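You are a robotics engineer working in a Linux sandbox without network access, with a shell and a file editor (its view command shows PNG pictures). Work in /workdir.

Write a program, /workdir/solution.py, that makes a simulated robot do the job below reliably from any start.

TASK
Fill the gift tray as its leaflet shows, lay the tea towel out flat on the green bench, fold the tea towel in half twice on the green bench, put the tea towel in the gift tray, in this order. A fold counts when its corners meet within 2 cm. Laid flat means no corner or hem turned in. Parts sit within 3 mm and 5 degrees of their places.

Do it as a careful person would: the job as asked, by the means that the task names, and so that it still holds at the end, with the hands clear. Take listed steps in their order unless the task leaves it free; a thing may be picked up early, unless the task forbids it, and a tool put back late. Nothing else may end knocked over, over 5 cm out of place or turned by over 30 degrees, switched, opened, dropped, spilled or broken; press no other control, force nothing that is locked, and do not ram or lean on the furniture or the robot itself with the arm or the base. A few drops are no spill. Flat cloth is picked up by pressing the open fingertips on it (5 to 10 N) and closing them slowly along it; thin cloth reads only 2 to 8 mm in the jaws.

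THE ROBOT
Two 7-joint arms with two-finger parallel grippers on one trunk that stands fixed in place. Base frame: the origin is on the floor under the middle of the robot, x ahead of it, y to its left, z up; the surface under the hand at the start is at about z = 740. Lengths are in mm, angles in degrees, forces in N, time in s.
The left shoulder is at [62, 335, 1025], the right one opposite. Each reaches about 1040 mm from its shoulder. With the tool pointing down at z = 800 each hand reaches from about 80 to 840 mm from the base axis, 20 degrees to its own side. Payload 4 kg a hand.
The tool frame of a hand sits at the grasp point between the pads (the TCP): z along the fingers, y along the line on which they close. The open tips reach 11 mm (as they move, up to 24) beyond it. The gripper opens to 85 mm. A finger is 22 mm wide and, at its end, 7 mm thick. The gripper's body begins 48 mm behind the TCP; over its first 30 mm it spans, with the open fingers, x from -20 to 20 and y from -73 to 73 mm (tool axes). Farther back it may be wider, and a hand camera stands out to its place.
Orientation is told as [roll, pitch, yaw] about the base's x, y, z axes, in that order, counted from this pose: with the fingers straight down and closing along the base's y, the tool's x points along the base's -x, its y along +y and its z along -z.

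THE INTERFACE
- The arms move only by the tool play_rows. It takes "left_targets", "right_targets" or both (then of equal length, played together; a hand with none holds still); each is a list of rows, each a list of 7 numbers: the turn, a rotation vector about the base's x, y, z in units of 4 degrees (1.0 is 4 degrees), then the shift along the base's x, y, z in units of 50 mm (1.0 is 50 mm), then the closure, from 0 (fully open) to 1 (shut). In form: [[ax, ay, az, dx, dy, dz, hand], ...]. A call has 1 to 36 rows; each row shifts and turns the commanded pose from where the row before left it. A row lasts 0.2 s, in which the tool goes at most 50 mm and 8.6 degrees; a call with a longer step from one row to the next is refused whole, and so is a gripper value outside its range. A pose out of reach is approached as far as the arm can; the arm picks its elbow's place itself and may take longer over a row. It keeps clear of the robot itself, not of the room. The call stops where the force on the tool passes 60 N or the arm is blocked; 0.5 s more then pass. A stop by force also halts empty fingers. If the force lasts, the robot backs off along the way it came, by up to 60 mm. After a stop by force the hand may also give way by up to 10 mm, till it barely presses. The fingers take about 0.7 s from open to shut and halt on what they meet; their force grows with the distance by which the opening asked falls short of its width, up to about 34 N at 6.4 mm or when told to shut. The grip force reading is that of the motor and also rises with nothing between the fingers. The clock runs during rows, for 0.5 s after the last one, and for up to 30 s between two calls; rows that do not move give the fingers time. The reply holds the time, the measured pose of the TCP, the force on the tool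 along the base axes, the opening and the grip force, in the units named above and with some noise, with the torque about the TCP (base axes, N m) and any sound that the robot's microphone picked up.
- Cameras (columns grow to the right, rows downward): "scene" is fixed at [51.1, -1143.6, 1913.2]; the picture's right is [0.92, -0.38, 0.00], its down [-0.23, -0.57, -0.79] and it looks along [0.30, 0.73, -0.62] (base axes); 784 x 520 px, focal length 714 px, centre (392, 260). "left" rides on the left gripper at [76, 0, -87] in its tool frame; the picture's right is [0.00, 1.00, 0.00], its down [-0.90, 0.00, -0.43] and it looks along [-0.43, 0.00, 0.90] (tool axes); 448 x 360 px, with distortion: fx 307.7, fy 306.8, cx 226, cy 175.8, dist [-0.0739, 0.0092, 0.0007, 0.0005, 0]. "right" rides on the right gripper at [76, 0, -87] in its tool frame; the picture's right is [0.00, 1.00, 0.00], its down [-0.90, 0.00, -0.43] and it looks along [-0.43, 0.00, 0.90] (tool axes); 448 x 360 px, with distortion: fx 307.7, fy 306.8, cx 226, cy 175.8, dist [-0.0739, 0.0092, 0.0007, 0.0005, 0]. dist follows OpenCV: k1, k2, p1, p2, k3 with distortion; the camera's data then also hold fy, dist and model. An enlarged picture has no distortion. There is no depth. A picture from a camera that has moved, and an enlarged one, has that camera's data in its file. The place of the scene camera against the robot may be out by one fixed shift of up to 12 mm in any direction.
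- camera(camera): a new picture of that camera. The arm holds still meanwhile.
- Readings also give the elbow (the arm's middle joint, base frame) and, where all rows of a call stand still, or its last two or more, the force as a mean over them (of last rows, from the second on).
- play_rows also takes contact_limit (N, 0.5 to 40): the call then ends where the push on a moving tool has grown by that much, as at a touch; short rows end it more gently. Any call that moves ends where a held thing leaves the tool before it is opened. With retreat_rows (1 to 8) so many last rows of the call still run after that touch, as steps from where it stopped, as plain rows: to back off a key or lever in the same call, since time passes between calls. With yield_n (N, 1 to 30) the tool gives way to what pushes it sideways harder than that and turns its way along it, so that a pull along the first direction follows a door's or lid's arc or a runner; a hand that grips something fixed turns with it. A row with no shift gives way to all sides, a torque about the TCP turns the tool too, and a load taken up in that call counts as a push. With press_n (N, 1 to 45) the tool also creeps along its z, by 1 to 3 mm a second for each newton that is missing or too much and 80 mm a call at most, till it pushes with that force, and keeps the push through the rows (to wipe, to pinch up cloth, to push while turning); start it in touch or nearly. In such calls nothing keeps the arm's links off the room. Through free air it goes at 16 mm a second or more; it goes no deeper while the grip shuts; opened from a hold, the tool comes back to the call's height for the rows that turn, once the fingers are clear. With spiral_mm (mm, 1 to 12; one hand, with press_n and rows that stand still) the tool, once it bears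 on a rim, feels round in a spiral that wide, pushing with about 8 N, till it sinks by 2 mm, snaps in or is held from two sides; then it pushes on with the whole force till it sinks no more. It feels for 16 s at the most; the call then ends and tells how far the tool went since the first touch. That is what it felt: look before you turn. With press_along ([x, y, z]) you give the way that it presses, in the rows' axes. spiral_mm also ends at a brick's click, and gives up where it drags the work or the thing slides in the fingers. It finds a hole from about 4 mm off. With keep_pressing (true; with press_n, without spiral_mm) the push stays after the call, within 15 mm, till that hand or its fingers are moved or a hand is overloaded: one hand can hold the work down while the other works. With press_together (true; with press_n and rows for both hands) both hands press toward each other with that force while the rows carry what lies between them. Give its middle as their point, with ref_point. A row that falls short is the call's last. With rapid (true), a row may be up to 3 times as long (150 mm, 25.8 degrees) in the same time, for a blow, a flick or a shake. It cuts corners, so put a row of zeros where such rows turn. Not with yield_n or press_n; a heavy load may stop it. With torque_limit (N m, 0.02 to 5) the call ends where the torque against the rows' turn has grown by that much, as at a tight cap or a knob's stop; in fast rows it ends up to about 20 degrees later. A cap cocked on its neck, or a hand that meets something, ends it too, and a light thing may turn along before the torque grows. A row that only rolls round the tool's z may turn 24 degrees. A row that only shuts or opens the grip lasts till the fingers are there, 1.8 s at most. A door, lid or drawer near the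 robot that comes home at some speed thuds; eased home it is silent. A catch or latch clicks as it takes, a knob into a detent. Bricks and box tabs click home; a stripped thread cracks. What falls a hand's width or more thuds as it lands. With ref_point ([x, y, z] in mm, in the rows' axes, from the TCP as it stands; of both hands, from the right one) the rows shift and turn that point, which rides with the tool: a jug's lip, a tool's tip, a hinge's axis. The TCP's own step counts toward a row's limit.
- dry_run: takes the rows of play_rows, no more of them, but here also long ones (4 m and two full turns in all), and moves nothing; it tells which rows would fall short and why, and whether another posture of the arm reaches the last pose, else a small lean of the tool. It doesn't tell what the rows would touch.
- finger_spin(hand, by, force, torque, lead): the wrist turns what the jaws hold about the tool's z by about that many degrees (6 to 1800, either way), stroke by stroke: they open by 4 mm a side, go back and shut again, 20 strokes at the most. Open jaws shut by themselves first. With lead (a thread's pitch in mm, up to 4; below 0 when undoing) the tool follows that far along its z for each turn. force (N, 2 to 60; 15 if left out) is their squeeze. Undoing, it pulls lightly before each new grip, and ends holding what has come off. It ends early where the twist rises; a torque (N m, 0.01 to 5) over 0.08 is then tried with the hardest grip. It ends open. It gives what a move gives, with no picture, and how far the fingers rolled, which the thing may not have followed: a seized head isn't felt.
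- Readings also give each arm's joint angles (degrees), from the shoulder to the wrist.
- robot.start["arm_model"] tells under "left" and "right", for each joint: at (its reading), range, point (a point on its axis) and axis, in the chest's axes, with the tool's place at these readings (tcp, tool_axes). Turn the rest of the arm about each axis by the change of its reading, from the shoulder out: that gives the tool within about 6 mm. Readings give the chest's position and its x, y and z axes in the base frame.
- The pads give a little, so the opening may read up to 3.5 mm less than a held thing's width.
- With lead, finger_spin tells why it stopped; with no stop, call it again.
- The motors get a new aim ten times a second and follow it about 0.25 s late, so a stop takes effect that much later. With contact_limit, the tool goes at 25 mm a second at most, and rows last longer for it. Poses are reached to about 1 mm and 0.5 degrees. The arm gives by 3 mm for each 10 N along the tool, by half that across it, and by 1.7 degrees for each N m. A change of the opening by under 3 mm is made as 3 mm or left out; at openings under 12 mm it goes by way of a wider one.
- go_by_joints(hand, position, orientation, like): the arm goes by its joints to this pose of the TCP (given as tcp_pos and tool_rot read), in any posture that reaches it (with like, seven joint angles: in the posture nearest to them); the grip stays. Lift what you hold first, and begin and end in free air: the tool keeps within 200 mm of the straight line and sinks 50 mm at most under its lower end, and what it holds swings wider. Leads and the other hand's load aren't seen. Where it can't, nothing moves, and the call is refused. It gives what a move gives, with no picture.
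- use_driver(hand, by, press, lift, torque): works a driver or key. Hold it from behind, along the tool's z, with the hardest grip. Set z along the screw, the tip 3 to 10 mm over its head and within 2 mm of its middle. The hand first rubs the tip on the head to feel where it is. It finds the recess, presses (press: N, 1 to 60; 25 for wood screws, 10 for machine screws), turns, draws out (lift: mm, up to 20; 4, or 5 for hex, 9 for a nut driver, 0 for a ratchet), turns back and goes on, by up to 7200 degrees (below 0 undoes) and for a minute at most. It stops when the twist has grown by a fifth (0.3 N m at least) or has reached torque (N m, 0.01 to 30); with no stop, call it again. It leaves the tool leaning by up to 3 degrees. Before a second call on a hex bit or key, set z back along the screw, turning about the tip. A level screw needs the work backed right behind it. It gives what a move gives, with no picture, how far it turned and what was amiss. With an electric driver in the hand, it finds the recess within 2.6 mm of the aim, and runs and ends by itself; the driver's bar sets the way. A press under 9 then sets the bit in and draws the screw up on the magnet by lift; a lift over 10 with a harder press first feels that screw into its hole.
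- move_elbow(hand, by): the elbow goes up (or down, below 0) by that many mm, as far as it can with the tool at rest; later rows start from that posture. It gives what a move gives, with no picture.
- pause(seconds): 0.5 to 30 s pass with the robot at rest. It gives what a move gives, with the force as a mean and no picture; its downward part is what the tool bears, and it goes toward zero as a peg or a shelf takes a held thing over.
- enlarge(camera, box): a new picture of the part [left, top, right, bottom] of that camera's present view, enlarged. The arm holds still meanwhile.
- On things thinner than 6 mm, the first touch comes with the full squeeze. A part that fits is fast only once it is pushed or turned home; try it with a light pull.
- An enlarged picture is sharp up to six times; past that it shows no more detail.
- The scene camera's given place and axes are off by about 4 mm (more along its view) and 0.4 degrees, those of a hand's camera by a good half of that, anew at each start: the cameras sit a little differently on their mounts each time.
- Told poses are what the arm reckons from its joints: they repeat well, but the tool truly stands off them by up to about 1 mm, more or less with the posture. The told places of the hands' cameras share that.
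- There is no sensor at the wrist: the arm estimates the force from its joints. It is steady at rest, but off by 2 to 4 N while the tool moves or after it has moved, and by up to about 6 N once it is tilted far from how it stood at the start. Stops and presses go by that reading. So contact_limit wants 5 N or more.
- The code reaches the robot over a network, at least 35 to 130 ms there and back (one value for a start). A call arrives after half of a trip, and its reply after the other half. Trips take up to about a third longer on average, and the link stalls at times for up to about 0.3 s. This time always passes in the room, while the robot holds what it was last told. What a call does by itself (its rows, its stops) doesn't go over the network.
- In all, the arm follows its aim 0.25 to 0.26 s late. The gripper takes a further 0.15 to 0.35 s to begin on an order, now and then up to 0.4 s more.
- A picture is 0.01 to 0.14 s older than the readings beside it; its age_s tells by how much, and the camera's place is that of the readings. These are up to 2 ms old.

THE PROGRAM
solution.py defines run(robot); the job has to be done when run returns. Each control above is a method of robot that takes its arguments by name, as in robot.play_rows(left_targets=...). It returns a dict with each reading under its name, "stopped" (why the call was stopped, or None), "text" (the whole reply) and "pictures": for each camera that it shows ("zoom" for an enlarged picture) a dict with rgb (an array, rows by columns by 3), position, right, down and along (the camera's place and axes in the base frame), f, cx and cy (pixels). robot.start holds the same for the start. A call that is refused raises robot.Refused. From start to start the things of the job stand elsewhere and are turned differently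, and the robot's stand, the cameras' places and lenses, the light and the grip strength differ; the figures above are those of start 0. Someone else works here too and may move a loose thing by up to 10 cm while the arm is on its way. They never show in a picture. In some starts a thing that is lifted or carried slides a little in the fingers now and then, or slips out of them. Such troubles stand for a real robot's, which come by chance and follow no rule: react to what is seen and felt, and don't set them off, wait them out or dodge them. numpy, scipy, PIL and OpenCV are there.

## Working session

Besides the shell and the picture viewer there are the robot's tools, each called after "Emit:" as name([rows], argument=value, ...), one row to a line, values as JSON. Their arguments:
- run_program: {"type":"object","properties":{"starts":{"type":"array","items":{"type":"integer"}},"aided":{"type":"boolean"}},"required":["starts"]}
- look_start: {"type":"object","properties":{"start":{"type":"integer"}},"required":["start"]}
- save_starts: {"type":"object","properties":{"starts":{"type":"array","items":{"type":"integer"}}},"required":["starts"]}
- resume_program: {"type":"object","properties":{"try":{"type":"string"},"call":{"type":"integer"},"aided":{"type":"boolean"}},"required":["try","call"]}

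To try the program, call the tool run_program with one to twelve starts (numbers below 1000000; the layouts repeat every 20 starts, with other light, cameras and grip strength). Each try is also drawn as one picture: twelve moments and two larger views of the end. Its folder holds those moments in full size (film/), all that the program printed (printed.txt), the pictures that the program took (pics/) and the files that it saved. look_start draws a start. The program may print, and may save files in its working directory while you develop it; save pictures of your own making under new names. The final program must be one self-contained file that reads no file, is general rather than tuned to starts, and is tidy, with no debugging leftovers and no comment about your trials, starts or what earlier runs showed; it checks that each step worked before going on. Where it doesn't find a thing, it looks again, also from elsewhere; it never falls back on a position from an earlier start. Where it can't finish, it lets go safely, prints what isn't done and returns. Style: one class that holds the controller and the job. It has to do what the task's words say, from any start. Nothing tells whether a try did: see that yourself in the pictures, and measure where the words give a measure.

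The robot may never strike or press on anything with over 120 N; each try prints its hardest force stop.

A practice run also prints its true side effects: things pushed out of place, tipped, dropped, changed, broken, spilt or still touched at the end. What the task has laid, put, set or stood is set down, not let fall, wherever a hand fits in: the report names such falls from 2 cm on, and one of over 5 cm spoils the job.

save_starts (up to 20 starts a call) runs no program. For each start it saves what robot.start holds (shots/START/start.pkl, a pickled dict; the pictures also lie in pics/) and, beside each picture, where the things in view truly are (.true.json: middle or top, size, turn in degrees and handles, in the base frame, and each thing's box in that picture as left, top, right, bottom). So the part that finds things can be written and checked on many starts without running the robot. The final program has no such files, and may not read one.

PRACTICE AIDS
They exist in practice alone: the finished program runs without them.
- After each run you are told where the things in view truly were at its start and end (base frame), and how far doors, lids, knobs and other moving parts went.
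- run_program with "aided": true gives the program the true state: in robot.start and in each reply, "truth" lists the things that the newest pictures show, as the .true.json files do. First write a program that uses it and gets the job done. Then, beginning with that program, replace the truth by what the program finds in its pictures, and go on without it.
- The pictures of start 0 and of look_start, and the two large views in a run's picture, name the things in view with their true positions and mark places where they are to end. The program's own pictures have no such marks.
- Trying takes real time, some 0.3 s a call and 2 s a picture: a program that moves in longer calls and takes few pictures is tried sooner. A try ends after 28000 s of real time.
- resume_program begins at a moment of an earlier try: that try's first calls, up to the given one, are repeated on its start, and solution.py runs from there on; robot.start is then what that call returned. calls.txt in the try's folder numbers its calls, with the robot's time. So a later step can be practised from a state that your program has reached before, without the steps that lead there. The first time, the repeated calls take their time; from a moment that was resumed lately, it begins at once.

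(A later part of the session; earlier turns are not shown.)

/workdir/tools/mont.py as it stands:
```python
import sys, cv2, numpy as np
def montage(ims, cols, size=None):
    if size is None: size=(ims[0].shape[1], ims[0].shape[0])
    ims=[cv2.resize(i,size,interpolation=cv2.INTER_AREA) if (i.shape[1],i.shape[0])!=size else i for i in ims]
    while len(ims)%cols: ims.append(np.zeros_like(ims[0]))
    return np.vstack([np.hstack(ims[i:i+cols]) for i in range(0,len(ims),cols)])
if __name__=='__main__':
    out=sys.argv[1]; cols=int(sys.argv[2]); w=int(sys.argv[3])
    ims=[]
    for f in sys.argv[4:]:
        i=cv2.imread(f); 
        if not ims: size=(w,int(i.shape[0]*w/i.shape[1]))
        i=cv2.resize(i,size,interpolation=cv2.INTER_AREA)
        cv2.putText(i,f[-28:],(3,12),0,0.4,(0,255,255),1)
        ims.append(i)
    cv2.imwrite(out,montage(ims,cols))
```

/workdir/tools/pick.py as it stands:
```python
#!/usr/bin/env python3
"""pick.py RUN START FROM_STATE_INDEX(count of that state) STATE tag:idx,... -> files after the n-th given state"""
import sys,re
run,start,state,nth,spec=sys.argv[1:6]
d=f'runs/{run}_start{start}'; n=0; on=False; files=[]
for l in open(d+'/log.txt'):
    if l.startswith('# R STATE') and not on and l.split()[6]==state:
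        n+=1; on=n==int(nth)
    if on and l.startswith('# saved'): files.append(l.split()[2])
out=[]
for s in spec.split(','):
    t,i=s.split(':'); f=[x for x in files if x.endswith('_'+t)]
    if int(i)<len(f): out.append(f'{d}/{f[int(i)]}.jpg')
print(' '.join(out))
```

Emit:
run_program(starts=[201,203,207,209,211,217,218,219,206,214,202,212], aided=true)

```text
start 201: the program ran to its end; ended at 689 s after 465 calls; force stops 0; side effects: none; picture: runs/093_start201/film.png
truly, at the start (base frame, mm): gift tray middle [509.0, 356.0, 755.0], turned 93.0 degrees; candle tin middle [545.0, 151.0, 761.0], turned -72.0 degrees; match jar middle [358.0, 141.0, 769.0], turned 81.0 degrees; beeswax votive middle [314.0, 205.0, 765.0], turned 47.0 degrees; tin lid middle [436.0, 141.0, 746.0], turned 93.0 degrees; jar cork middle [321.0, 311.0, 751.0], turned -13.0 degrees; tea towel middle [457.0, -82.0, 760.0], its own corners [[534.0, 54.0, 754.0], [547.0, -41.0, 741.0], [427.0, -246.0, 743.0], [496.0, -16.0, 783.0]], 25% lying open; green bench top [638.0, -194.0, 740.0], turned -90.0 degrees; gift tray top [512.0, 318.0, 744.0], turned 93.0 degrees; gift tray leaflet middle [785.0, 253.0, 873.0], turned -91.0 degrees
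truly, at the end (base frame, mm): gift tray middle [512.0, 358.0, 755.0], turned 93.0 degrees; candle tin middle [425.0, 450.0, 769.0], turned -71.0 degrees; match jar middle [511.0, 454.0, 777.0], turned 81.0 degrees; beeswax votive middle [591.0, 459.0, 773.0], turned 47.0 degrees; tin lid middle [425.0, 450.0, 787.0], turned 133.0 degrees; jar cork middle [511.0, 454.0, 808.0], turned -58.0 degrees; tea towel middle [483.0, -342.0, 760.0], its own corners [[494.0, -428.0, 744.0], [579.0, -310.0, 750.0], [590.0, -368.0, 741.0], [457.0, -385.0, 741.0]], 19% lying open; green bench top [638.0, -194.0, 740.0], turned -90.0 degrees; gift tray top [514.0, 320.0, 744.0], turned 93.0 degrees; yellow t-shirt middle [522.0, -519.0, 775.0], its own corners (two of the hem, then the upper outer ends) [[442.0, -514.0, 743.0], [518.0, -496.0, 742.0], [540.0, -617.0, 741.0], [462.0, -446.0, 743.0]], the middle of its top edge [615.0, -571.0, 742.0], 17% lying open
trying again: the towel was moved

start 203: the program ran to its end; ended at 692 s after 381 calls; force stops 0; side effects: none; picture: runs/093_start203/film.png
truly, at the start (base frame, mm): gift tray middle [486.0, 417.0, 755.0], turned -84.0 degrees; candle tin middle [650.0, 171.0, 761.0], turned -101.0 degrees; match jar middle [465.0, 186.0, 769.0], turned 72.0 degrees; beeswax votive middle [402.0, 202.0, 765.0], turned -80.0 degrees; tin lid middle [570.0, 170.0, 746.0], turned -107.0 degrees; jar cork middle [333.0, 101.0, 751.0], turned -178.0 degrees; tea towel middle [436.0, -28.0, 757.0], its own corners [[546.0, 92.0, 755.0], [538.0, 6.0, 751.0], [345.0, -95.0, 741.0], [296.0, 12.0, 741.0]], 29% lying open; green bench top [638.0, -144.0, 740.0], turned -90.0 degrees; gift tray top [483.0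, 454.0, 744.0], turned -84.0 degrees; gift tray leaflet middle [804.0, 318.0, 873.0], turned -93.0 degrees; yellow t-shirt middle [522.0, -468.0, 775.0], its own corners (two of the hem, then the upper outer ends) [[442.0, -464.0, 743.0], [518.0, -446.0, 742.0], [541.0, -567.0, 741.0], [463.0, -396.0, 743.0]], the middle of its top edge [616.0, -521.0, 742.0], 17% lying open
truly, at the end (base frame, mm): gift tray middle [484.0, 418.0, 755.0], turned -85.0 degrees; match jar middle [489.0, 323.0, 777.0], turned 42.0 degrees; beeswax votive middle [409.0, 315.0, 773.0], turned -81.0 degrees; tea towel middle [466.0, -100.0, 742.0], its own corners [[612.0, -318.0, 742.0], [316.0, -313.0, 744.0], [324.0, 118.0, 749.0], [542.0, 61.0, 758.0]], 99% lying open; green bench top [638.0, -144.0, 740.0], turned -90.0 degrees; yellow t-shirt middle [522.0, -468.0, 775.0], its own corners (two of the hem, then the upper outer ends) [[442.0, -464.0, 743.0], [518.0, -446.0, 742.0], [541.0, -567.0, 741.0], [463.0, -396.0, 742.0]], the middle of its top edge [616.0, -521.0, 742.0], 17% lying open
trying again: the towel is not in the fingers

start 207: the program ran to its end; ended at 727 s after 455 calls; force stops 0; side effects: none; picture: runs/093_start207/film.png
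truly, at the start (base frame, mm): gift tray middle [419.0, 304.0, 755.0], turned -96.0 degrees; candle tin middle [538.0, 96.0, 761.0], turned -69.0 degrees; match jar middle [608.0, 135.0, 769.0], turned -74.0 degrees; beeswax votive middle [452.0, 69.0, 765.0], turned 117.0 degrees; tin lid middle [286.0, 15.0, 746.0], turned -87.0 degrees; jar cork middle [370.0, 39.0, 751.0], turned 32.0 degrees; tea towel middle [380.0, -123.0, 761.0], its own corners [[476.0, -21.0, 751.0], [485.0, -76.0, 746.0], [312.0, -248.0, 741.0], [407.0, -42.0, 762.0]], 21% lying open; green bench top [588.0, -244.0, 740.0], turned -90.0 degrees; gift tray top [422.0, 342.0, 744.0], turned -96.0 degrees; yellow t-shirt middle [472.0, -568.0, 775.0], its own corners (two of the hem, then the upper outer ends) [[392.0, -564.0, 743.0], [468.0, -546.0, 742.0], [490.0, -667.0, 741.0], [412.0, -496.0, 743.0]], the middle of its top edge [565.0, -621.0, 742.0], 17% lying open; gift tray leaflet middle [761.0, 136.0, 873.0], turned -94.0 degrees
truly, at the end (base frame, mm): gift tray middle [418.0, 305.0, 755.0], turned -96.0 degrees; candle tin middle [490.0, 201.0, 769.0], turned -69.0 degrees; match jar middle [405.0, 210.0, 777.0], turned -74.0 degrees; beeswax votive middle [324.0, 219.0, 773.0], turned 117.0 degrees; tin lid middle [490.0, 201.0, 787.0], turned -79.0 degrees; jar cork middle [405.0, 210.0, 808.0], turned 32.0 degrees; tea towel middle [415.0, 342.0, 752.0], its own corners [[321.0, 421.0, 747.0], [348.0, 412.0, 745.0], [337.0, 418.0, 747.0], [328.0, 437.0, 747.0]], 25% lying open; green bench top [588.0, -244.0, 740.0], turned -90.0 degrees; gift tray top [422.0, 343.0, 744.0], turned -96.0 degrees; yellow t-shirt middle [472.0, -568.0, 775.0], its own corners (two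 of the hem, then the upper outer ends) [[392.0, -564.0, 743.0], [468.0, -546.0, 742.0], [490.0, -667.0, 741.0], [412.0, -496.0, 743.0]], the middle of its top edge [565.0, -621.0, 742.0], 17% lying open; folded yellow t-shirt middle [460.0, -835.0, 771.0], turned -89.0 degrees; folded yellow t-shirt middle [457.0, -832.0, 750.0], turned -91.0 degrees; gift tray leaflet middle [761.0, 136.0, 873.0], turned -94.0 degrees
all done

start 209: the program ran to its end; ended at 669 s after 476 calls; force stops 0; side effects: none; picture: runs/093_start209/film.png
truly, at the start (base frame, mm): gift tray middle [412.0, 346.0, 755.0], turned -94.0 degrees; candle tin middle [548.0, 129.0, 761.0], turned -102.0 degrees; match jar middle [315.0, 144.0, 769.0], turned 77.0 degrees; beeswax votive middle [243.0, 84.0, 765.0], turned 124.0 degrees; tin lid middle [444.0, 99.0, 746.0], turned -137.0 degrees; jar cork middle [224.0, 189.0, 751.0], turned -23.0 degrees; tea towel middle [335.0, -98.0, 759.0], its own corners [[468.0, -8.0, 750.0], [442.0, -95.0, 741.0], [256.0, -148.0, 741.0], [293.0, -19.0, 762.0]], 25% lying open; green bench top [538.0, -194.0, 740.0], turned -90.0 degrees; gift tray top [414.0, 384.0, 744.0], turned -94.0 degrees; gift tray leaflet middle [701.0, 295.0, 873.0], turned -91.0 degrees; yellow t-shirt middle [422.0, -518.0, 775.0], its own corners (two of the hem, then the upper outer ends) [[342.0, -514.0, 743.0], [418.0, -496.0, 742.0], [440.0, -617.0, 741.0], [362.0, -446.0, 743.0]], the middle of its top edge [515.0, -571.0, 742.0], 17% lying open
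truly, at the end (base frame, mm): gift tray middle [411.0, 347.0, 755.0], turned -94.0 degrees; candle tin middle [487.0, 246.0, 769.0], turned -62.0 degrees; match jar middle [401.0, 252.0, 777.0], turned 77.0 degrees; beeswax votive middle [322.0, 256.0, 773.0], turned 124.0 degrees; tin lid middle [487.0, 246.0, 787.0], turned -137.0 degrees; jar cork middle [401.0, 252.0, 808.0], turned -22.0 degrees; tea towel middle [522.0, -43.0, 754.0], its own corners [[440.0, 64.0, 741.0], [495.0, 53.0, 741.0], [499.0, 45.0, 743.0], [507.0, 50.0, 753.0]], 21% lying open; green bench top [538.0, -194.0, 740.0], turned -90.0 degrees; gift tray top [413.0, 384.0, 744.0], turned -94.0 degrees; gift tray leaflet middle [701.0, 295.0, 873.0], turned -91.0 degrees; yellow t-shirt middle [422.0, -518.0, 775.0], its own corners (two of the hem, then the upper outer ends) [[342.0, -514.0, 743.0], [418.0, -496.0, 742.0], [440.0, -617.0, 741.0], [362.0, -446.0, 743.0]], the middle of its top edge [515.0, -571.0, 742.0], 17% lying open

start 211: the program ran to its end; ended at 696 s after 438 calls; force stops 0; side effects: none; picture: runs/093_start211/film.png
truly, at the start (base frame, mm): gift tray middle [526.0, 311.0, 755.0], turned -92.0 degrees; candle tin middle [618.0, 101.0, 761.0], turned -92.0 degrees; match jar middle [351.0, -1.0, 769.0], turned -92.0 degrees; beeswax votive middle [481.0, 90.0, 765.0], turned 87.0 degrees; tin lid middle [635.0, -7.0, 746.0], turned -68.0 degrees; jar cork middle [399.0, 68.0, 751.0], turned 107.0 degrees; tea towel middle [440.0, -150.0, 761.0], its own corners [[587.0, -129.0, 752.0], [541.0, -194.0, 741.0], [309.0, -210.0, 741.0], [497.0, -128.0, 785.0]], 23% lying open; green bench top [638.0, -244.0, 740.0], turned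 -90.0 degrees; gift tray top [527.0, 349.0, 744.0], turned -92.0 degrees; gift tray leaflet middle [823.0, 139.0, 873.0], turned -85.0 degrees
truly, at the end (base frame, mm): gift tray middle [526.0, 311.0, 755.0], turned -92.0 degrees; candle tin middle [603.0, 212.0, 769.0], turned -92.0 degrees; match jar middle [518.0, 215.0, 777.0], turned -92.0 degrees; beeswax votive middle [438.0, 219.0, 773.0], turned 87.0 degrees; tin lid middle [603.0, 212.0, 787.0], turned -68.0 degrees; jar cork middle [518.0, 215.0, 808.0], turned 107.0 degrees; tea towel middle [542.0, 27.0, 746.0], its own corners [[547.0, 91.0, 756.0], [410.0, 1.0, 742.0], [413.0, 5.0, 749.0], [458.0, 52.0, 757.0]], 25% lying open; green bench top [638.0, -244.0, 740.0], turned -90.0 degrees; gift tray top [527.0, 349.0, 744.0], turned -92.0 degrees

start 217: the program ran to its end; ended at 746 s after 468 calls; force stops 0; side effects: none; picture: runs/093_start217/film.png
truly, at the start (base frame, mm): gift tray middle [481.0, 423.0, 755.0], turned -92.0 degrees; candle tin middle [642.0, 121.0, 761.0], turned -121.0 degrees; match jar middle [382.0, 202.0, 769.0], turned 153.0 degrees; beeswax votive middle [334.0, 115.0, 765.0], turned -18.0 degrees; tin lid middle [550.0, 175.0, 746.0], turned -80.0 degrees; jar cork middle [451.0, 215.0, 751.0], turned -45.0 degrees; tea towel middle [520.0, -6.0, 762.0], its own corners [[602.0, 126.0, 757.0], [623.0, 36.0, 741.0], [442.0, -105.0, 741.0], [549.0, 53.0, 783.0]], 22% lying open; green bench top [638.0, -144.0, 740.0], turned -90.0 degrees; gift tray top [482.0, 461.0, 744.0], turned -92.0 degrees; gift tray leaflet middle [824.0, 302.0, 873.0], turned -90.0 degrees
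truly, at the end (base frame, mm): gift tray middle [481.0, 424.0, 755.0], turned -92.0 degrees; candle tin middle [561.0, 326.0, 769.0], turned -72.0 degrees; match jar middle [474.0, 328.0, 777.0], turned 153.0 degrees; beeswax votive middle [394.0, 331.0, 773.0], turned -18.0 degrees; tin lid middle [561.0, 326.0, 787.0], turned -80.0 degrees; jar cork middle [474.0, 328.0, 808.0], turned -44.0 degrees; tea towel middle [508.0, -52.0, 746.0], its own corners [[381.0, -111.0, 743.0], [533.0, -283.0, 756.0], [332.0, 49.0, 741.0], [583.0, 166.0, 745.0]], 56% lying open; green bench top [638.0, -144.0, 740.0], turned -90.0 degrees; gift tray top [482.0, 462.0, 744.0], turned -92.0 degrees; yellow t-shirt middle [522.0, -469.0, 775.0], its own corners (two of the hem, then the upper outer ends) [[442.0, -464.0, 743.0], [518.0, -446.0, 742.0], [540.0, -567.0, 741.0], [462.0, -396.0, 743.0]], the middle of its top edge [615.0, -521.0, 742.0], 17% lying open; gift tray leaflet middle [824.0, 302.0, 873.0], turned -90.0 degrees

start 218: the program ran to its end; ended at 777 s after 472 calls; force stops 0; side effects: none; picture: runs/093_start218/film.png
truly, at the start (base frame, mm): gift tray middle [393.0, 368.0, 755.0], turned -92.0 degrees; candle tin middle [572.0, 87.0, 761.0], turned -101.0 degrees; match jar middle [390.0, 186.0, 769.0], turned -75.0 degrees; beeswax votive middle [286.0, 102.0, 765.0], turned 165.0 degrees; tin lid middle [490.0, 127.0, 746.0], turned -94.0 degrees; jar cork middle [381.0, 117.0, 751.0], turned 65.0 degrees; tea towel middle [429.0, -88.0, 761.0], its own corners [[577.0, -52.0, 759.0], [532.0, -127.0, 741.0], [297.0, -128.0, 741.0], [493.0, -107.0, 777.0]], 22% lying open; green bench top [588.0, -194.0, 740.0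], turned -90.0 degrees; gift tray top [394.0, 406.0, 744.0], turned -92.0 degrees; gift tray leaflet middle [790.0, 248.0, 873.0], turned -79.0 degrees
truly, at the end (base frame, mm): gift tray middle [394.0, 369.0, 755.0], turned -92.0 degrees; candle tin middle [473.0, 271.0, 769.0], turned -101.0 degrees; match jar middle [387.0, 273.0, 777.0], turned -75.0 degrees; beeswax votive middle [307.0, 276.0, 773.0], turned 165.0 degrees; tin lid middle [473.0, 271.0, 787.0], turned -95.0 degrees; jar cork middle [387.0, 273.0, 808.0], turned 65.0 degrees; tea towel middle [481.0, -101.0, 744.0], its own corners [[561.0, 159.0, 741.0], [331.0, 0.0, 744.0], [569.0, -346.0, 753.0], [334.0, -200.0, 743.0]], 56% lying open; green bench top [588.0, -194.0, 740.0], turned -90.0 degrees; yellow t-shirt middle [473.0, -518.0, 774.0], its own corners (two of the hem, then the upper outer ends) [[392.0, -514.0, 743.0], [468.0, -496.0, 742.0], [490.0, -617.0, 741.0], [412.0, -446.0, 743.0]], the middle of its top edge [566.0, -571.0, 742.0], 17% lying open; gift tray leaflet middle [790.0, 248.0, 873.0], turned -79.0 degrees

start 219: the program ran to its end; ended at 665 s after 444 calls; force stops 0; side effects: none; picture: runs/093_start219/film.png
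truly, at the start (base frame, mm): gift tray middle [478.0, 324.0, 755.0], turned 98.0 degrees; candle tin middle [584.0, 43.0, 761.0], turned -75.0 degrees; match jar middle [512.0, 37.0, 769.0], turned -50.0 degrees; beeswax votive middle [280.0, 103.0, 765.0], turned 15.0 degrees; tin lid middle [431.0, 86.0, 746.0], turned -98.0 degrees; jar cork middle [344.0, 45.0, 751.0], turned -2.0 degrees; tea towel middle [362.0, -158.0, 760.0], its own corners [[493.0, -72.0, 762.0], [474.0, -175.0, 741.0], [251.0, -197.0, 741.0], [315.0, -79.0, 752.0]], 23% lying open; green bench top [588.0, -244.0, 740.0], turned -90.0 degrees; gift tray top [483.0, 286.0, 744.0], turned 98.0 degrees; gift tray leaflet middle [785.0, 79.0, 873.0], turned -101.0 degrees
truly, at the end (base frame, mm): gift tray middle [479.0, 323.0, 755.0], turned 97.0 degrees; candle tin middle [386.0, 407.0, 769.0], turned -111.0 degrees; match jar middle [471.0, 419.0, 777.0], turned -46.0 degrees; beeswax votive middle [549.0, 430.0, 773.0], turned 16.0 degrees; tin lid middle [386.0, 407.0, 787.0], turned -100.0 degrees; jar cork middle [471.0, 419.0, 808.0], turned -19.0 degrees; tea towel middle [559.0, 19.0, 749.0], its own corners [[462.0, -74.0, 741.0], [533.0, 120.0, 741.0], [451.0, -63.0, 747.0], [455.0, -62.0, 745.0]], 22% lying open; green bench top [588.0, -244.0, 740.0], turned -90.0 degrees; gift tray top [484.0, 286.0, 744.0], turned 97.0 degrees; gift tray leaflet middle [785.0, 79.0, 873.0], turned -101.0 degrees

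start 206: the program ran to its end; ended at 766 s after 412 calls; force stops 0; side effects: none; picture: runs/093_start206/film.png
truly, at the start (base frame, mm): gift tray middle [483.0, 320.0, 755.0], turned -85.0 degrees; candle tin middle [591.0, 50.0, 761.0], turned -110.0 degrees; match jar middle [376.0, 60.0, 769.0], turned 0.0 degrees; beeswax votive middle [265.0, 100.0, 765.0], turned 170.0 degrees; tin lid middle [439.0, 62.0, 746.0], turned 94.0 degrees; jar cork middle [290.0, 9.0, 751.0], turned -112.0 degrees; tea towel middle [414.0, -135.0, 766.0], its own corners [[496.0, -40.0, 750.0], [515.0, -110.0, 741.0], [384.0, -215.0, 842.0], [444.0, -44.0, 763.0]], 18% lying open; green bench top [588.0, -244.0, 740.0], turned -90.0 degrees; gift tray top [480.0, 358.0, 744.0], turned -85.0 degrees; gift tray leaflet middle [791.0, 151.0, 873.0], turned -101.0 degrees
truly, at the end (base frame, mm): gift tray middle [482.0, 320.0, 755.0], turned -86.0 degrees; candle tin middle [571.0, 231.0, 769.0], turned -110.0 degrees; match jar middle [486.0, 225.0, 777.0], turned 0.0 degrees; beeswax votive middle [405.0, 218.0, 773.0], turned 169.0 degrees; tin lid middle [571.0, 231.0, 788.0], turned 144.0 degrees; jar cork middle [486.0, 225.0, 808.0], turned -112.0 degrees; tea towel middle [494.0, -138.0, 746.0], its own corners [[448.0, 78.0, 741.0], [433.0, 37.0, 741.0], [443.0, -354.0, 745.0], [422.0, -325.0, 766.0]], 45% lying open; green bench top [588.0, -244.0, 740.0], turned -90.0 degrees; gift tray top [479.0, 358.0, 744.0], turned -86.0 degrees; yellow t-shirt middle [472.0, -568.0, 775.0], its own corners (two of the hem, then the upper outer ends) [[392.0, -564.0, 743.0], [468.0, -546.0, 742.0], [491.0, -667.0, 741.0], [413.0, -496.0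, 743.0]], the middle of its top edge [566.0, -621.0, 742.0], 17% lying open; gift tray leaflet middle [791.0, 151.0, 873.0], turned -101.0 degrees
trying again: the towel was moved
trying again: the towel's end does not lie on the bench
trying again: the towel was moved
trying again: the towel's end does not lie on the bench
trying again: the towel's end does not lie on the bench

start 214: the program ran to its end; ended at 830 s after 499 calls; force stops 0; side effects: none; picture: runs/093_start214/film.png
truly, at the start (base frame, mm): gift tray middle [483.0, 298.0, 755.0], turned -88.0 degrees; candle tin middle [565.0, 18.0, 761.0], turned -106.0 degrees; match jar middle [448.0, 37.0, 769.0], turned 113.0 degrees; beeswax votive middle [303.0, 103.0, 765.0], turned -168.0 degrees; tin lid middle [545.0, 105.0, 746.0], turned -95.0 degrees; jar cork middle [327.0, 26.0, 751.0], turned 106.0 degrees; tea towel middle [387.0, -158.0, 762.0], its own corners [[510.0, -76.0, 757.0], [495.0, -150.0, 741.0], [270.0, -210.0, 741.0], [441.0, -120.0, 787.0]], 22% lying open; green bench top [588.0, -244.0, 740.0], turned -90.0 degrees; gift tray top [481.0, 336.0, 744.0], turned -88.0 degrees; gift tray leaflet middle [775.0, 168.0, 873.0], turned -81.0 degrees
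truly, at the end (base frame, mm): gift tray middle [482.0, 298.0, 755.0], turned -88.0 degrees; candle tin middle [567.0, 206.0, 769.0], turned -128.0 degrees; match jar middle [483.0, 202.0, 777.0], turned 113.0 degrees; beeswax votive middle [401.0, 199.0, 773.0], turned -168.0 degrees; tin lid middle [568.0, 206.0, 788.0], turned -102.0 degrees; jar cork middle [483.0, 202.0, 808.0], turned 106.0 degrees; tea towel middle [491.0, 6.0, 747.0], its own corners [[374.0, -32.0, 741.0], [496.0, 21.0, 747.0], [358.0, -6.0, 752.0], [364.0, -17.0, 755.0]], 26% lying open; green bench top [588.0, -244.0, 740.0], turned -90.0 degrees; gift tray top [481.0, 336.0, 744.0], turned -88.0 degrees; gift tray leaflet middle [775.0, 168.0, 873.0], turned -81.0 degrees
trying again: no two opposite corners were found

start 202: the program ran to its end; ended at 588 s after 424 calls; force stops 0; side effects: none; picture: runs/093_start202/film.png
truly, at the start (base frame, mm): gift tray middle [418.0, 330.0, 755.0], turned -91.0 degrees; candle tin middle [558.0, -13.0, 761.0], turned -100.0 degrees; match jar middle [445.0, 133.0, 769.0], turned -34.0 degrees; beeswax votive middle [265.0, 122.0, 765.0], turned 132.0 degrees; tin lid middle [430.0, 39.0, 746.0], turned -7.0 degrees; jar cork middle [348.0, 101.0, 751.0], turned -144.0 degrees; tea towel middle [378.0, -157.0, 763.0], its own corners [[499.0, -80.0, 760.0], [477.0, -181.0, 741.0], [275.0, -191.0, 741.0], [400.0, -77.0, 741.0]], 22% lying open; green bench top [538.0, -244.0, 740.0], turned -90.0 degrees; gift tray top [419.0, 368.0, 744.0], turned -91.0 degrees; gift tray leaflet middle [732.0, 211.0, 873.0], turned -90.0 degrees
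truly, at the end (base frame, mm): gift tray middle [418.0, 330.0, 755.0], turned -91.0 degrees; candle tin middle [499.0, 233.0, 769.0], turned -100.0 degrees; match jar middle [413.0, 234.0, 777.0], turned -34.0 degrees; beeswax votive middle [332.0, 236.0, 773.0], turned 132.0 degrees; tin lid middle [499.0, 233.0, 787.0], turned -8.0 degrees; jar cork middle [413.0, 234.0, 808.0], turned -144.0 degrees; tea towel middle [413.0, 359.0, 751.0], its own corners [[342.0, 407.0, 745.0], [310.0, 363.0, 752.0], [333.0, 353.0, 760.0], [320.0, 422.0, 755.0]], 23% lying open; green bench top [538.0, -244.0, 740.0], turned -90.0 degrees; gift tray top [419.0, 368.0, 744.0], turned -91.0 degrees; yellow t-shirt middle [422.0, -568.0, 775.0], its own corners (two of the hem, then the upper outer ends) [[342.0, -564.0, 743.0], [418.0, -546.0, 742.0], [440.0, -667.0, 741.0], [362.0, -496.0, 743.0]], the middle of its top edge [515.0, -621.0, 742.0], 17% lying open; gift tray leaflet middle [732.0, 211.0, 873.0], turned -90.0 degrees; folded yellow t-shirt middle [410.0, -835.0, 771.0], turned -89.0 degrees; folded yellow t-shirt middle [407.0, -832.0, 750.0], turned -91.0 degrees
trying again: the towel is not in the fingers
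all done

start 212: the program ran to its end; ended at 708 s after 456 calls; force stops 0; side effects: none; picture: runs/093_start212/film.png
truly, at the start (base frame, mm): gift tray middle [364.0, 383.0, 755.0], turned -92.0 degrees; candle tin middle [512.0, 107.0, 761.0], turned -126.0 degrees; match jar middle [602.0, 252.0, 769.0], turned 137.0 degrees; beeswax votive middle [301.0, 95.0, 765.0], turned -114.0 degrees; tin lid middle [422.0, 170.0, 746.0], turned -173.0 degrees; jar cork middle [346.0, 194.0, 751.0], turned -130.0 degrees; tea towel middle [342.0, -106.0, 762.0], its own corners [[491.0, -60.0, 756.0], [449.0, -136.0, 743.0], [226.0, -151.0, 741.0], [354.0, -105.0, 822.0]], 23% lying open; green bench top [538.0, -194.0, 740.0], turned -90.0 degrees; gift tray top [366.0, 421.0, 744.0], turned -92.0 degrees; gift tray leaflet middle [759.0, 214.0, 873.0], turned -85.0 degrees
truly, at the end (base frame, mm): gift tray middle [364.0, 385.0, 755.0], turned -92.0 degrees; candle tin middle [443.0, 288.0, 769.0], turned -124.0 degrees; match jar middle [358.0, 289.0, 777.0], turned 135.0 degrees; beeswax votive middle [278.0, 291.0, 773.0], turned -114.0 degrees; tin lid middle [443.0, 288.0, 787.0], turned 178.0 degrees; jar cork middle [358.0, 289.0, 808.0], turned -130.0 degrees; tea towel middle [497.0, -110.0, 747.0], its own corners [[368.0, -230.0, 745.0], [571.0, -334.0, 741.0], [333.0, -13.0, 750.0], [545.0, 145.0, 757.0]], 56% lying open; green bench top [538.0, -194.0, 740.0], turned -90.0 degrees; yellow t-shirt middle [422.0, -518.0, 775.0], its own corners (two of the hem, then the upper outer ends) [[342.0, -514.0, 743.0], [418.0, -496.0, 742.0], [440.0, -617.0, 741.0], [362.0, -446.0, 743.0]], the middle of its top edge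 [515.0, -571.0, 742.0], 17% lying open
trying again: the towel is not in the fingers
trying again: the towel is not in the fingers
trying again: the towel is not in the fingers
trying again: the towel's end does not lie on the bench
```

```bash
cd /workdir; cp dev/70_cloth.py old/70_b093.py; cp dev/10_head.py old/10_b093.py; cp dev/60_towel.py old/60_b093.py; python3 tools/seq.py 093 | sed 's/(again) //g; s/way 0 //g' | cut -c1-125
```

```text
093_start201 
  [038 0.25 [97,243,85,238,319,71]] f-1: P[1.6] t298 P[13.2] t306 P[2.9] S457
  [044 0.61 [288,283,429,379,493,169]] f-1: near P[3.1,2.4] S346
  [049 0.89 [291,247,431,386,498,478]] f-1: near P[2.9,2.9] S386
  [054 1.0 [291,289,428,434,525,514]] fs0:
  [057 1.0 [296,294,435,428,527,518]] f0: P[2.9,1.9] S257
  [070 0.51 [292,270,27,15,288,275]] fs1:
  [075 0.51 [299,282,8,11,290,291]] f1: P[13.9,7.9]
  [088 0.26 [24,17,5,15,17,21]] fs2:
  [094 0.25 [243,216,112,54,254,184]] f-1: P[5.2] t153 !towel was moved
  [098 0.19 [146,134,57,60,113,143]] f-1: real time 2155 END [098 0.19 [146,134,57,60,113,143]]
093_start202 
  [033 0.22 [105,169,101,202,251,129]] f-1: P[1.9] t321 P[3.2] S460
  [037 0.6 [285,261,421,418,514,198]] f-1: near P[2.9,0.0] !in the fingers
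  [042 0.58 [283,252,422,406,504,199]] f-1: near P[10.9,2.9] S385
  [047 0.93 [295,250,433,423,521,492]] f-1: near P[2.4,2.4] S386
  [052 1.0 [282,287,427,431,512,517]] fs0:
  [055 1.0 [294,288,436,429,522,520]] f0: P[2.4,1.9] S260
  [068 0.51 [290,277,22,19,291,277]] fs1:
  [073 0.51 [297,274,24,12,296,276]] f1: P[3.2,5.6]
  [086 0.25 [77,67,26,22,91,52]] fs2:
  [091 0.24 [74,54,24,34,77,55]] f2: P[7.7] real time 1842 END [099 0.23 [55,70,28,26,57,60]]
093_start203 
  [034 0.29 [86,118,263,218,275,242]] f-1: P[2.4] t231 P[3.2] t191 P[2.4] t195 P[2.4] t273 P[12.4] S458
  [044 0.43 [252,250,393,230,241,478]] f-1: P[1.6] !in the fingers
  [046 0.43 [254,183,298,253,255,415]] f-1: P[2.8] t232 P[2.4] t309 P[6.4] S459
  [052 0.57 [278,201,366,414,212,454]] f-1: near P[2.8,2.4] S381
  [057 0.86 [285,232,426,401,475,498]] f-1: near P[2.0,2.4] S385
  [062 0.99 [296,226,386,431,523,437]] f-1: real time 2178 END [062 0.99 [296,226,386,431,523,437]]
093_start206 
  [034 0.18 [73,198,54,196,227,99]] f-1: P[3.2] t211 P[4.0] t185 !towel was moved
  [040 0.24 [101,98,122,170,144,86]] f-1: P[6.8] !on the bench
  [043 0.19 [56,131,100,170,220,68]] f-1: P[6.4] t80 !towel was moved
  [047 0.18 [59,135,67,144,198,37]] f-1: P[13.2] !on the bench
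  [050 0.18 [76,64,110,93,103,53]] f-1: P[2.8] t151 P[7.2] !on the bench
  [055 0.17 [86,110,137,141,220,73]] f-1: P[2.0] t258 P[3.2] t291 P[3.2] t201 P[12.8] t289 P[2.4] S395 real time 2487 END [06
093_start207 
  [032 0.21 [56,228,73,244,280,87]] f-1: P[3.2] t207 P[2.9] t266 P[3.5] t208 P[2.9] t166 P[2.4] t303 P[2.4] S458
  [044 0.59 [256,247,401,413,501,205]] f-1: near P[5.1,2.4] S371
  [049 1.0 [290,295,434,422,525,512]] fs0:
  [052 1.0 [293,293,432,433,528,517]] f0: P[1.9,2.9] S258
  [065 0.51 [292,273,23,12,282,283]] fs1:
  [070 0.51 [297,284,3,11,287,294]] f1: P[3.5,6.4]
  [083 0.26 [35,27,12,10,32,26]] fs2:
  [088 0.26 [6,5,14,10,15,10]] f2: P[7.7] real time 2346 END [096 0.25 [29,21,17,13,16,32]]
093_start209 
  [033 0.25 [91,136,176,193,254,169]] f-1: P[2.4] t325 P[2.7] S458
  [037 0.57 [277,256,411,410,510,192]] f-1: near P[2.4,2.4] S382
  [043 0.84 [238,227,434,421,492,479]] f-1: near P[2.4,2.4] S385
  [049 0.88 [230,229,421,434,490,481]] f-1: near P[2.0,2.4] S385
  [055 0.88 [240,232,431,421,491,481]] f-1: near P[2.0,2.4] S385
  [061 0.89 [253,230,421,433,504,477]] f-1: near P[2.0,2.4] S386
  [067 1.0 [277,293,429,425,524,502]] fs0:
  [071 1.0 [290,294,426,433,525,514]] f0: P[2.0,2.0] S261
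  [084 0.52 [296,274,30,28,284,288]] fs1:
  [089 0.51 [297,291,25,16,289,300]] f1: P[2.7,3.1]
  [102 0.26 [20,23,27,16,7,35]] fs2:
  [107 0.21 [56,14,69,9,62,17]] f-1: real time 2136 END [107 0.21 [56,14,69,9,62,17]]
093_start211 
  [032 0.23 [80,210,96,233,290,91]] f-1: P[2.3] t233 P[4.0] t197 P[3.3] t219 P[3.3] t208 P[2.3] t265 P[3.3] S459
  [044 0.5 [275,243,328,400,140,479]] f-1: near P[2.0,1.7] S373
  [049 0.92 [295,296,395,360,496,462]] f-1: near P[2.0,2.3] S357
  [054 1.0 [291,297,432,428,522,519]] fs0:
  [057 0.99 [296,298,431,432,522,526]] f0: P[2.0,2.3] S261
  [070 0.52 [298,282,13,13,289,291]] fs1:
  [075 0.5 [298,287,6,9,291,294]] f1: P[8.2,6.3]
  [088 0.27 [28,8,20,6,23,9]] fs2:
  [093 0.25 [165,66,97,9,159,72]] f-1: real time 2289 END [093 0.25 [165,66,97,9,159,72]]
093_start212 
  [043 0.23 [88,158,159,224,281,127]] f-1: P[2.1] t313 P[2.9] S458
  [047 0.59 [287,263,417,404,503,186]] f-1: near P[3.1,0.0] !in the fingers
  [052 0.59 [283,272,421,418,513,193]] f-1: near P[2.9,2.3] S383
  [057 0.94 [293,244,431,432,523,492]] f-1: near P[0.0,2.3] !in the fingers
  [062 0.92 [289,249,430,432,518,497]] f-1: near P[2.1,2.1] S386
  [067 0.99 [295,289,432,427,525,513]] fs0:
  [070 0.99 [295,293,427,434,529,514]] f0: P[2.3,1.6] !in the fingers
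  [075 0.22 [71,57,140,214,169,174]] f-1: P[3.6] !on the bench
  [078 0.26 [86,141,52,276,192,137]] f-1: P[3.1] t242 P[2.3] t360 P[2.3] S458
  [084 0.56 [228,264,415,400,220,480]] f-1: real time 2132 END [084 0.56 [228,264,415,400,220,480]]
093_start214 
  [034 0.22 [77,199,87,233,275,77]] f-1: P[2.7] t226 P[2.3] t194 P[3.6] t169 P[3.1] t182 P[2.7] t217 !corners were found
  [046 0.31 [121,93,209,158,132,181]] f-1: P[1.7] t310 P[2.3] S458
  [050 0.55 [244,201,412,375,419,252]] f-1: near P[3.1,3.6] S385
  [055 0.81 [203,252,412,431,501,454]] f-1: near P[2.3,2.1] S385
  [060 0.88 [227,239,430,424,500,472]] f-1: near P[4.8,2.7] S386
  [065 0.98 [286,284,414,431,526,493]] fs0:
  [068 0.99 [291,287,423,428,531,497]] f0: P[1.7,2.7] S256
  [081 0.52 [293,281,30,9,290,284]] fs1:
  [086 0.5 [295,274,26,6,289,280]] f1: P[5.2,7.1]
  [099 0.26 [35,7,14,27,14,26]] fs2:
  [104 0.26 [133,13,23,141,32,138]] f-1: real time 2779 END [104 0.26 [133,13,23,141,32,138]]
093_start217 
  [032 0.22 [94,195,94,229,281,87]] f-1: P[2.5] t236 P[3.1] t189 P[2.8] t225 P[2.5] t278 P[2.5] S459
  [042 0.58 [294,239,397,403,190,479]] f-1: near P[3.7,2.5] S372
  [047 0.97 [288,287,418,434,513,515]] fs0:
  [050 0.99 [295,289,435,430,518,526]] f0: P[3.7,2.5] S259
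  [063 0.49 [296,275,22,25,296,276]] fs1:
  [068 0.52 [295,290,10,37,298,286]] f1: P[3.7,5.3]
  [081 0.27 [34,35,12,44,24,35]] fs2:
  [086 0.28 [18,41,10,24,31,26]] fs2:
  [094 0.25 [33,47,8,20,39,40]] f-1: P[2.5] t311 P[3.1] S459 real time 2404 END [096 0.22 [228,114,312,327,237,377]]
093_start218 
  [032 0.22 [89,200,102,235,291,57]] f-1: P[3.3] t178 P[2.6] t348 P[2.3] S458
  [038 0.59 [276,275,424,431,517,207]] f-1: near P[2.6,2.0] S384
  [043 1.0 [275,293,434,418,529,495]] fs0:
  [046 1.0 [288,292,433,429,527,511]] f0: P[1.7,2.3] S261
  [059 0.51 [275,293,20,21,287,283]] fs1:
  [064 0.52 [283,297,9,17,293,288]] f1: P[4.0,6.3]
  [077 0.26 [7,21,15,12,12,11]] fs2:
  [083 0.19 [121,177,29,105,201,96]] f-1: P[3.6] t113 P[2.0] t293 P[4.3] t137 P[12.5] t159 P[3.3] t349 P[2.6] S460 real time 
093_start219 
  [032 0.23 [107,135,178,224,273,186]] f-1: P[1.9] t289 P[3.1] t279 P[3.1] t300 P[2.9] t225 P[2.4] t323 P[2.4] S461
  [044 0.59 [281,272,432,384,522,175]] f-1: near P[2.9,3.1] S370
  [049 0.88 [289,271,433,387,513,478]] f-1: near P[2.4,1.9] S385
  [054 0.99 [285,294,419,434,524,506]] fs0:
  [057 1.0 [295,293,432,430,530,513]] f0: P[1.6,1.9] S253
  [070 0.51 [293,282,21,8,288,288]] fs1:
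  [075 0.51 [298,284,13,10,288,293]] f1: P[3.1,6.8]
  [088 0.27 [21,5,9,14,11,13]] fs2:
  [093 0.22 [207,5,14,201,17,198]] f-1: real time 2193 END [093 0.22 [207,5,14,201,17,198]]
```

```bash
cd /workdir; python3 tools/layers.py 093 | cut -c1-100 | grep -v behind
```

```text
201
   1 pinched (365,113,741) (  2, -6,  2)  L3-L4 (-13, -2,  5) [13.9, 7.9]
   1  down    (365,120,741) (  2, -7,  2) (  8,-51, 46) ( 21,-51, 42) 
   1  free    (365,119,741) ( -1, -4,  2) (  4,  1, 17) ( 11,-12, 17) 
   s2 lifted  (365,135,741) ( -1, -2,  1) (  3,  2, 10) (  3,-16, 16) 
   s2 lifted  (358,136,741) ( -1, -2,  1) (  3,  3, 10) ( 21,  2, 17) 
202
   1 pinched (342,151,741) (  8,-25,  2)  L3-L4 ( -8,  2, 15) [3.2, 5.6]
   1  down    (343,151,741) (  7,-25,  2) (  0,-43, 69) (  7,-51, 57) 
   1  free    (343,151,741) (  7,-25,  2) (  5,-87, 26) (  3,-77,  7) 
   s2 lifted  (341,154,741) ( 13,-21,  2) (  3,-57, 28) ( -4,-75,  7) 
   s2 lifted  (355,166,741) ( 10,-22,  2) ( 23,-70, 23) ( -8,-73,  9) 
   2  pinched (361,181,741) (  7,-23,  2) ( 14,-69, 26) (-16,-71,  8) [7.7]
   2  packet  (411,156,818) (-17,  6, 22) (-112,-14, 61) (-69,-29, 26) 
   2  down    (342,407,745) (-23, 14, 11) (-13,-57, 17) (-33,-45,  7) 
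   2  free    (342,407,745) (-22, 15, 10) ( -9,-54, 15) (-32,-44,  7) 
207
   1 pinched (378, 63,746) ( -8,-10, -1)  L3-L4 (  5,  0,  8) [3.5, 6.4]
   1  down    (379, 65,745) ( -7, -8,  0) (  6,-42, 25) (  0,-44, 20) 
   1  free    (379, 64,746) ( -7, -7,  1) (  9,-11, 22) (  6,-21, 27) 
   s2 lifted  (373, 62,746) ( -6, -7,  0) ( -6, -4,  2) (  2,  3,  0) 
   s2 lifted  (373, 60,744) ( -6, -8,  1) ( -8, -5,  4) ( -1,  6,  0) 
   2  pinched (378, 64,743) ( -6, -7,  1) (-10, -5,  4) ( -3,  6,  1) [7.7]
   2  packet  (404, 61,838) (-12,  3,  3) (-20, 21,  6) (-26, 16, 14) 
   2  down    (351,412,745) (-12,  7,  2) (-21, 26,  2) (-29, 10,  2) 
   2  free    (348,412,745) (-11,  6,  2) (-20, 25,  2) (-27,  9,  2) 
209
   1 pinched (331, 95,741) ( 10,-11,  7)  L3-L4 ( 31, -8,  4) [2.7, 3.1]
   1  down    (334, 71,741) ( 12, -8,  7) ( 46,-27, 32) ( 12,-28, 25) 
   1  free    (334, 71,741) ( 12, -8,  6) ( 32,  0, 14) ( 11,-15,  6) 
   s2 lifted  (337, 98,741) ( 13, -7,  5) ( 28,  1, 13) (-14,-43,  0) 
   s2 lifted  (343,115,741) ( 13, -7,  4) ( 28,  0, 13) (-16,-25,  0) 
211
   1 pinched (374, 81,742) (  1, -6,  6)  L3-L4 (  1, -7, 19) [8.2, 6.3]
   1  down    (374, 85,742) (  0, -6,  4) ( 14,-40, 32) (  5,-54,  8) 
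   1  free    (374, 85,742) (  0, -6,  2) (  1, -2,  9) (  2,-16, 23) 
   s2 lifted  (373,105,741) (  1, -5,  2) (  1,  0,  3) (  5,-10, 53) 
   s2 lifted  (410,  1,742) (  3,  4,  7) ( 48, 51, 15) (137, 90, 14) 
214
   1 pinched (330, 64,741) (  5,-15, 21)  L3-L4 (-10,  1,  4) [5.2, 7.1]
   1  down    (330, 63,741) (  5,-15, 21) ( 16,-38, 30) ( 26,-40, 28) 
   1  free    (330, 64,741) ( -3, -8, 11) (  0, -2, 14) ( 17,-22, 21) 
   s2 lifted  (330, 86,741) ( -5, -7,  8) ( -2,  0,  9) (  8, -8, 63) 
   s2 lifted  (374,-32,741) (-10, 15, 14) (-16, 26, 11) (122, 53,  6) 
217
   1 pinched (393,112,744) ( -6,-12, -1)  L3-L4 (  0,  3, 43) [3.7, 5.3]
   1  down    (393,110,744) ( -6,-12, -1) ( -1,-39, 74) ( 14,-72, 34) 
   1  free    (392,110,741) ( -5,-11,  1) (  5, 23,  1) ( 17, -9, 28) 
   s2 lifted  (391,109,741) ( -4, -9,  1) (  6, 32,  0) ( 10, 12, 13) 
   s2 lifted  (400,119,741) ( -5, -9,  1) (  5, 31,  0) (  6, 11, 13) 
   s2 lifted  (397,117,741) ( -4, -8,  1) (  5, 36,  0) (  0, 10, 13) 
   s2 lifted  (396,129,741) ( -4, -9,  1) (  2, 36,  0) (  8, 23, 11) 
218
   1 pinched (360,145,743) ( -2, -9, 13)  L3-L4 ( -4, -1, -1) [4.0, 6.3]
   1  down    (359,151,743) ( -1, -8, 13) (  9,-65, 49) ( 13,-63, 49) 
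   1  free    (359,151,743) ( -1, -7, 10) (  4, -2, 11) (  2,-17, 12) 
   s2 lifted  (355,154,743) ( -1, -5,  5) (  5,  0,  6) (  2, -8,  9) 
   s2 lifted  (355,158,743) ( -1, -4,  5) (  6,  3,  6) ( 19,  3, 11) 
219
   1 pinched (357, 89,741) (  8, -4, 10)  L3-L4 (-16,  0, 13) [3.1, 6.8]
   1  down    (356, 91,741) (  8, -3, 13) (  8,-28, 45) ( 23,-33, 35) 
   1  free    (356, 93,741) (  7, -2,  5) (  6,  0,  9) ( 14,-12,  9) 
   s2 lifted  (353,129,741) (  7, -1,  5) (  5,  4,  7) ( 18,-34, 26) 
   s2 lifted  (420, -7,741) ( -5, 12,  5) ( -9, 12, 10) (120,102, 36) 
```

```bash
cd /workdir; r=runs/093_start; python3 tools/mont.py /tmp/a.png 5 300 $(for s in 201 211 219 218; do python3 tools/pick.py 093 $s s2 1 pinned:0,lifted:0,pinned:1,lifted:1,shape:0; done); for s in 211 218; do awk '/STATE.*s2/{on=1} on&&/^\[/{print; n++} n>=17{exit}' ${r}$s/log.txt | sed "s/{'press_n': \([0-9]*\)[^}]*}/P\1/; s/ j3=[^ ]* j7=[^ ]* ey=[^ ]*//g; s/ g[0-9.]*//g" | grep -v camera | cut -c1-190; done
```

```text
[417 t675]  L p[397.9 82.8 830.7] a[-90 -20 -1] F[1.0 0.4 0.2] o0.0 R p[396.0 -36.7 830.4] a[90 -18 0] F[-0.7 -1.8 0.9] o0.0 
[418 t676]  L p[397.3 36.4 805.4] a[-90 -20 -1] F[-0.4 -0.3 0.4] o0.0 R p[395.5 -36.5 805.9] a[90 -18 -1] F[-0.9 0.8 1.7] o0.0 
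[419 t677]  L p[397.8 37.6 775.7] a[-90 -20 0] F[-0.1 0.0 0.6] o0.0 R p[396.2 -36.6 776.1] a[90 -18 -1] F[-0.9 -1.9 1.2] o0.0 
[420 t678] P18 R p[396.6 -36.0 770.5] a[90 -18 -1] F[-3.7 -3.0 19.7] o0.0 
[422 t680] P6 L p[397.2 37.4 770.1] a[-90 -20 0] F[0.4 -0.3 3.4] o0.0 
[423 t682] P6 L p[398.9 79.1 769.1] a[-91 -7 0] F[-0.8 -21.1 5.0] o0.0 
[424 t683]  L p[398.6 87.7 825.2] a[-90 -6 0] F[-1.0 -7.3 -1.3] o0.0 R p[395.5 -32.5 820.8] a[90 -19 0] F[-1.4 7.6 1.3] o0.0 
[426 t684]  L p[560.0 83.9 829.8] a[-90 -20 0] F[0.3 -2.8 -0.2] o0.0 R p[565.5 -41.0 830.4] a[90 -18 1] F[-0.7 2.7 0.4] o0.0 
[427 t685]  L p[562.7 38.8 805.6] a[-90 -20 1] F[0.0 0.6 -0.1] o0.0 R p[564.5 -36.9 806.0] a[90 -18 1] F[-0.5 -0.3 1.8] o0.0 
[428 t686]  L p[561.8 36.6 776.5] a[-90 -20 1] F[-1.2 -0.7 1.0] o0.0 R p[565.8 -36.7 776.1] a[90 -18 1] F[-0.8 -0.6 1.5] o0.0 
[429 t688] P18 R p[567.4 -36.2 770.7] a[90 -18 0] F[-3.4 -1.4 18.2] o0.0 
[431 t689] P6 L p[561.1 35.7 771.3] a[-90 -20 1] F[-0.5 -1.2 3.3] o0.0 
[432 t691] P6 L p[559.9 88.8 769.7] a[-90 -6 0] F[0.3 -5.5 4.4] o0.0 
[433 t692]  L p[560.2 92.9 826.7] a[-90 -6 0] F[0.4 0.6 -0.2] o0.0 R p[566.0 -36.4 819.7] a[90 -18 1] F[-2.1 -0.4 1.5] o0.0 
[435 t693]  L p[560.1 93.7 900.4] a[-90 -6 0] F[1.3 -0.9 -0.8] o0.0 R p[565.3 -36.8 899.8] a[90 -18 1] F[0.0 0.8 -0.3] o0.0 
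[436 t696]  L p[450.3 124.1 1119.8] a[-90 8 0] F[1.5 -0.7 -0.5] o85.1 R p[449.6 -255.2 1120.1] a[90 8 0] F[0.6 -1.1 0.3] o85.1 
[346 t498]  L p[386.7 145.5 831.8] a[-88 -20 -1] F[-1.1 2.3 1.4] o0.0 R p[384.0 26.4 830.8] a[92 -18 -1] F[-0.4 1.5 0.0] o0.0 
[347 t500]  L p[385.1 101.5 805.3] a[-88 -20 -1] F[-0.1 2.1 0.6] o0.0 R p[384.9 26.8 806.0] a[92 -18 -1] F[-2.3 1.5 1.7] o0.0 
[348 t501]  L p[384.4 100.8 775.7] a[-88 -20 -1] F[-1.2 0.7 2.2] o0.0 R p[385.1 27.3 775.4] a[92 -18 0] F[-0.3 1.1 0.1] o0.0 
[349 t503] P18 R p[385.5 28.2 770.2] a[92 -18 -1] F[-2.2 -2.0 17.1] o0.0 
[351 t504] P6 L p[384.4 101.0 772.4] a[-88 -20 -1] F[-1.4 0.9 2.4] o0.0 
[352 t506] P6 L p[385.5 147.2 769.8] a[-89 -7 0] F[-1.5 -15.2 0.4] o0.0 
[353 t507]  L p[385.2 155.6 827.7] a[-88 -6 0] F[0.0 -0.3 -1.2] o0.0 R p[385.0 27.0 819.4] a[92 -18 0] F[-0.8 -2.0 0.0] o0.0 
[355 t510]  L p[548.7 151.3 830.3] a[-88 -20 0] F[0.3 0.6 0.8] o0.0 R p[552.3 33.3 831.1] a[92 -18 0] F[-0.2 0.6 0.2] o0.0 
[356 t511]  L p[550.7 107.1 805.8] a[-88 -20 0] F[-1.4 1.5 -0.4] o0.0 R p[553.1 33.7 806.4] a[92 -18 0] F[-0.7 1.9 1.0] o0.0 
[357 t512]  L p[549.9 107.2 775.3] a[-88 -20 0] F[-1.4 -0.7 2.4] o0.0 R p[551.9 33.4 775.4] a[92 -18 0] F[-0.7 -0.3 1.7] o0.0 
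[358 t514] P18 R p[552.9 34.9 771.3] a[92 -18 0] F[-2.6 -0.9 16.8] o0.0 
[360 t515] P6 L p[549.8 106.6 771.7] a[-88 -20 0] F[-1.1 -0.1 2.0] o0.0 
[361 t517] P6 L p[548.4 148.7 768.5] a[-89 -7 0] F[0.8 -15.4 4.0] o0.0 
[362 t518]  L p[547.0 149.7 825.6] a[-88 -7 0] F[-0.5 -15.2 -3.2] o0.0 R p[548.8 45.8 819.6] a[92 -19 0] F[-1.2 17.6 1.2] o0.0 
[364 t519]  L p[546.6 150.1 899.5] a[-88 -7 0] F[-0.3 -15.2 -1.0] o0.0 R p[548.0 45.9 898.3] a[92 -19 0] F[-0.4 16.0 -0.1] o0.0 
[365 t520]  L p[513.3 75.2 969.4] a[-85 -14 -2] F[-0.6 -9.5 1.3] o63.7 R p[520.4 -24.6 964.7] a[91 -14 -1] F[-0.4 3.4 2.5] o85.1 stops so far: 1 | stopped in row 4 (left hand): the arm was b
[368 t522]  L p[466.0 35.8 1022.1] a[-81 -19 -4] F[-0.5 -5.3 2.1] o85.1 R p[474.0 -78.0 1013.0] a[89 -12 0] F[3.3 -3.8 1.6] o85.1 stops so far: 2 | stopped in row 4 (left hand): the arm was 
```

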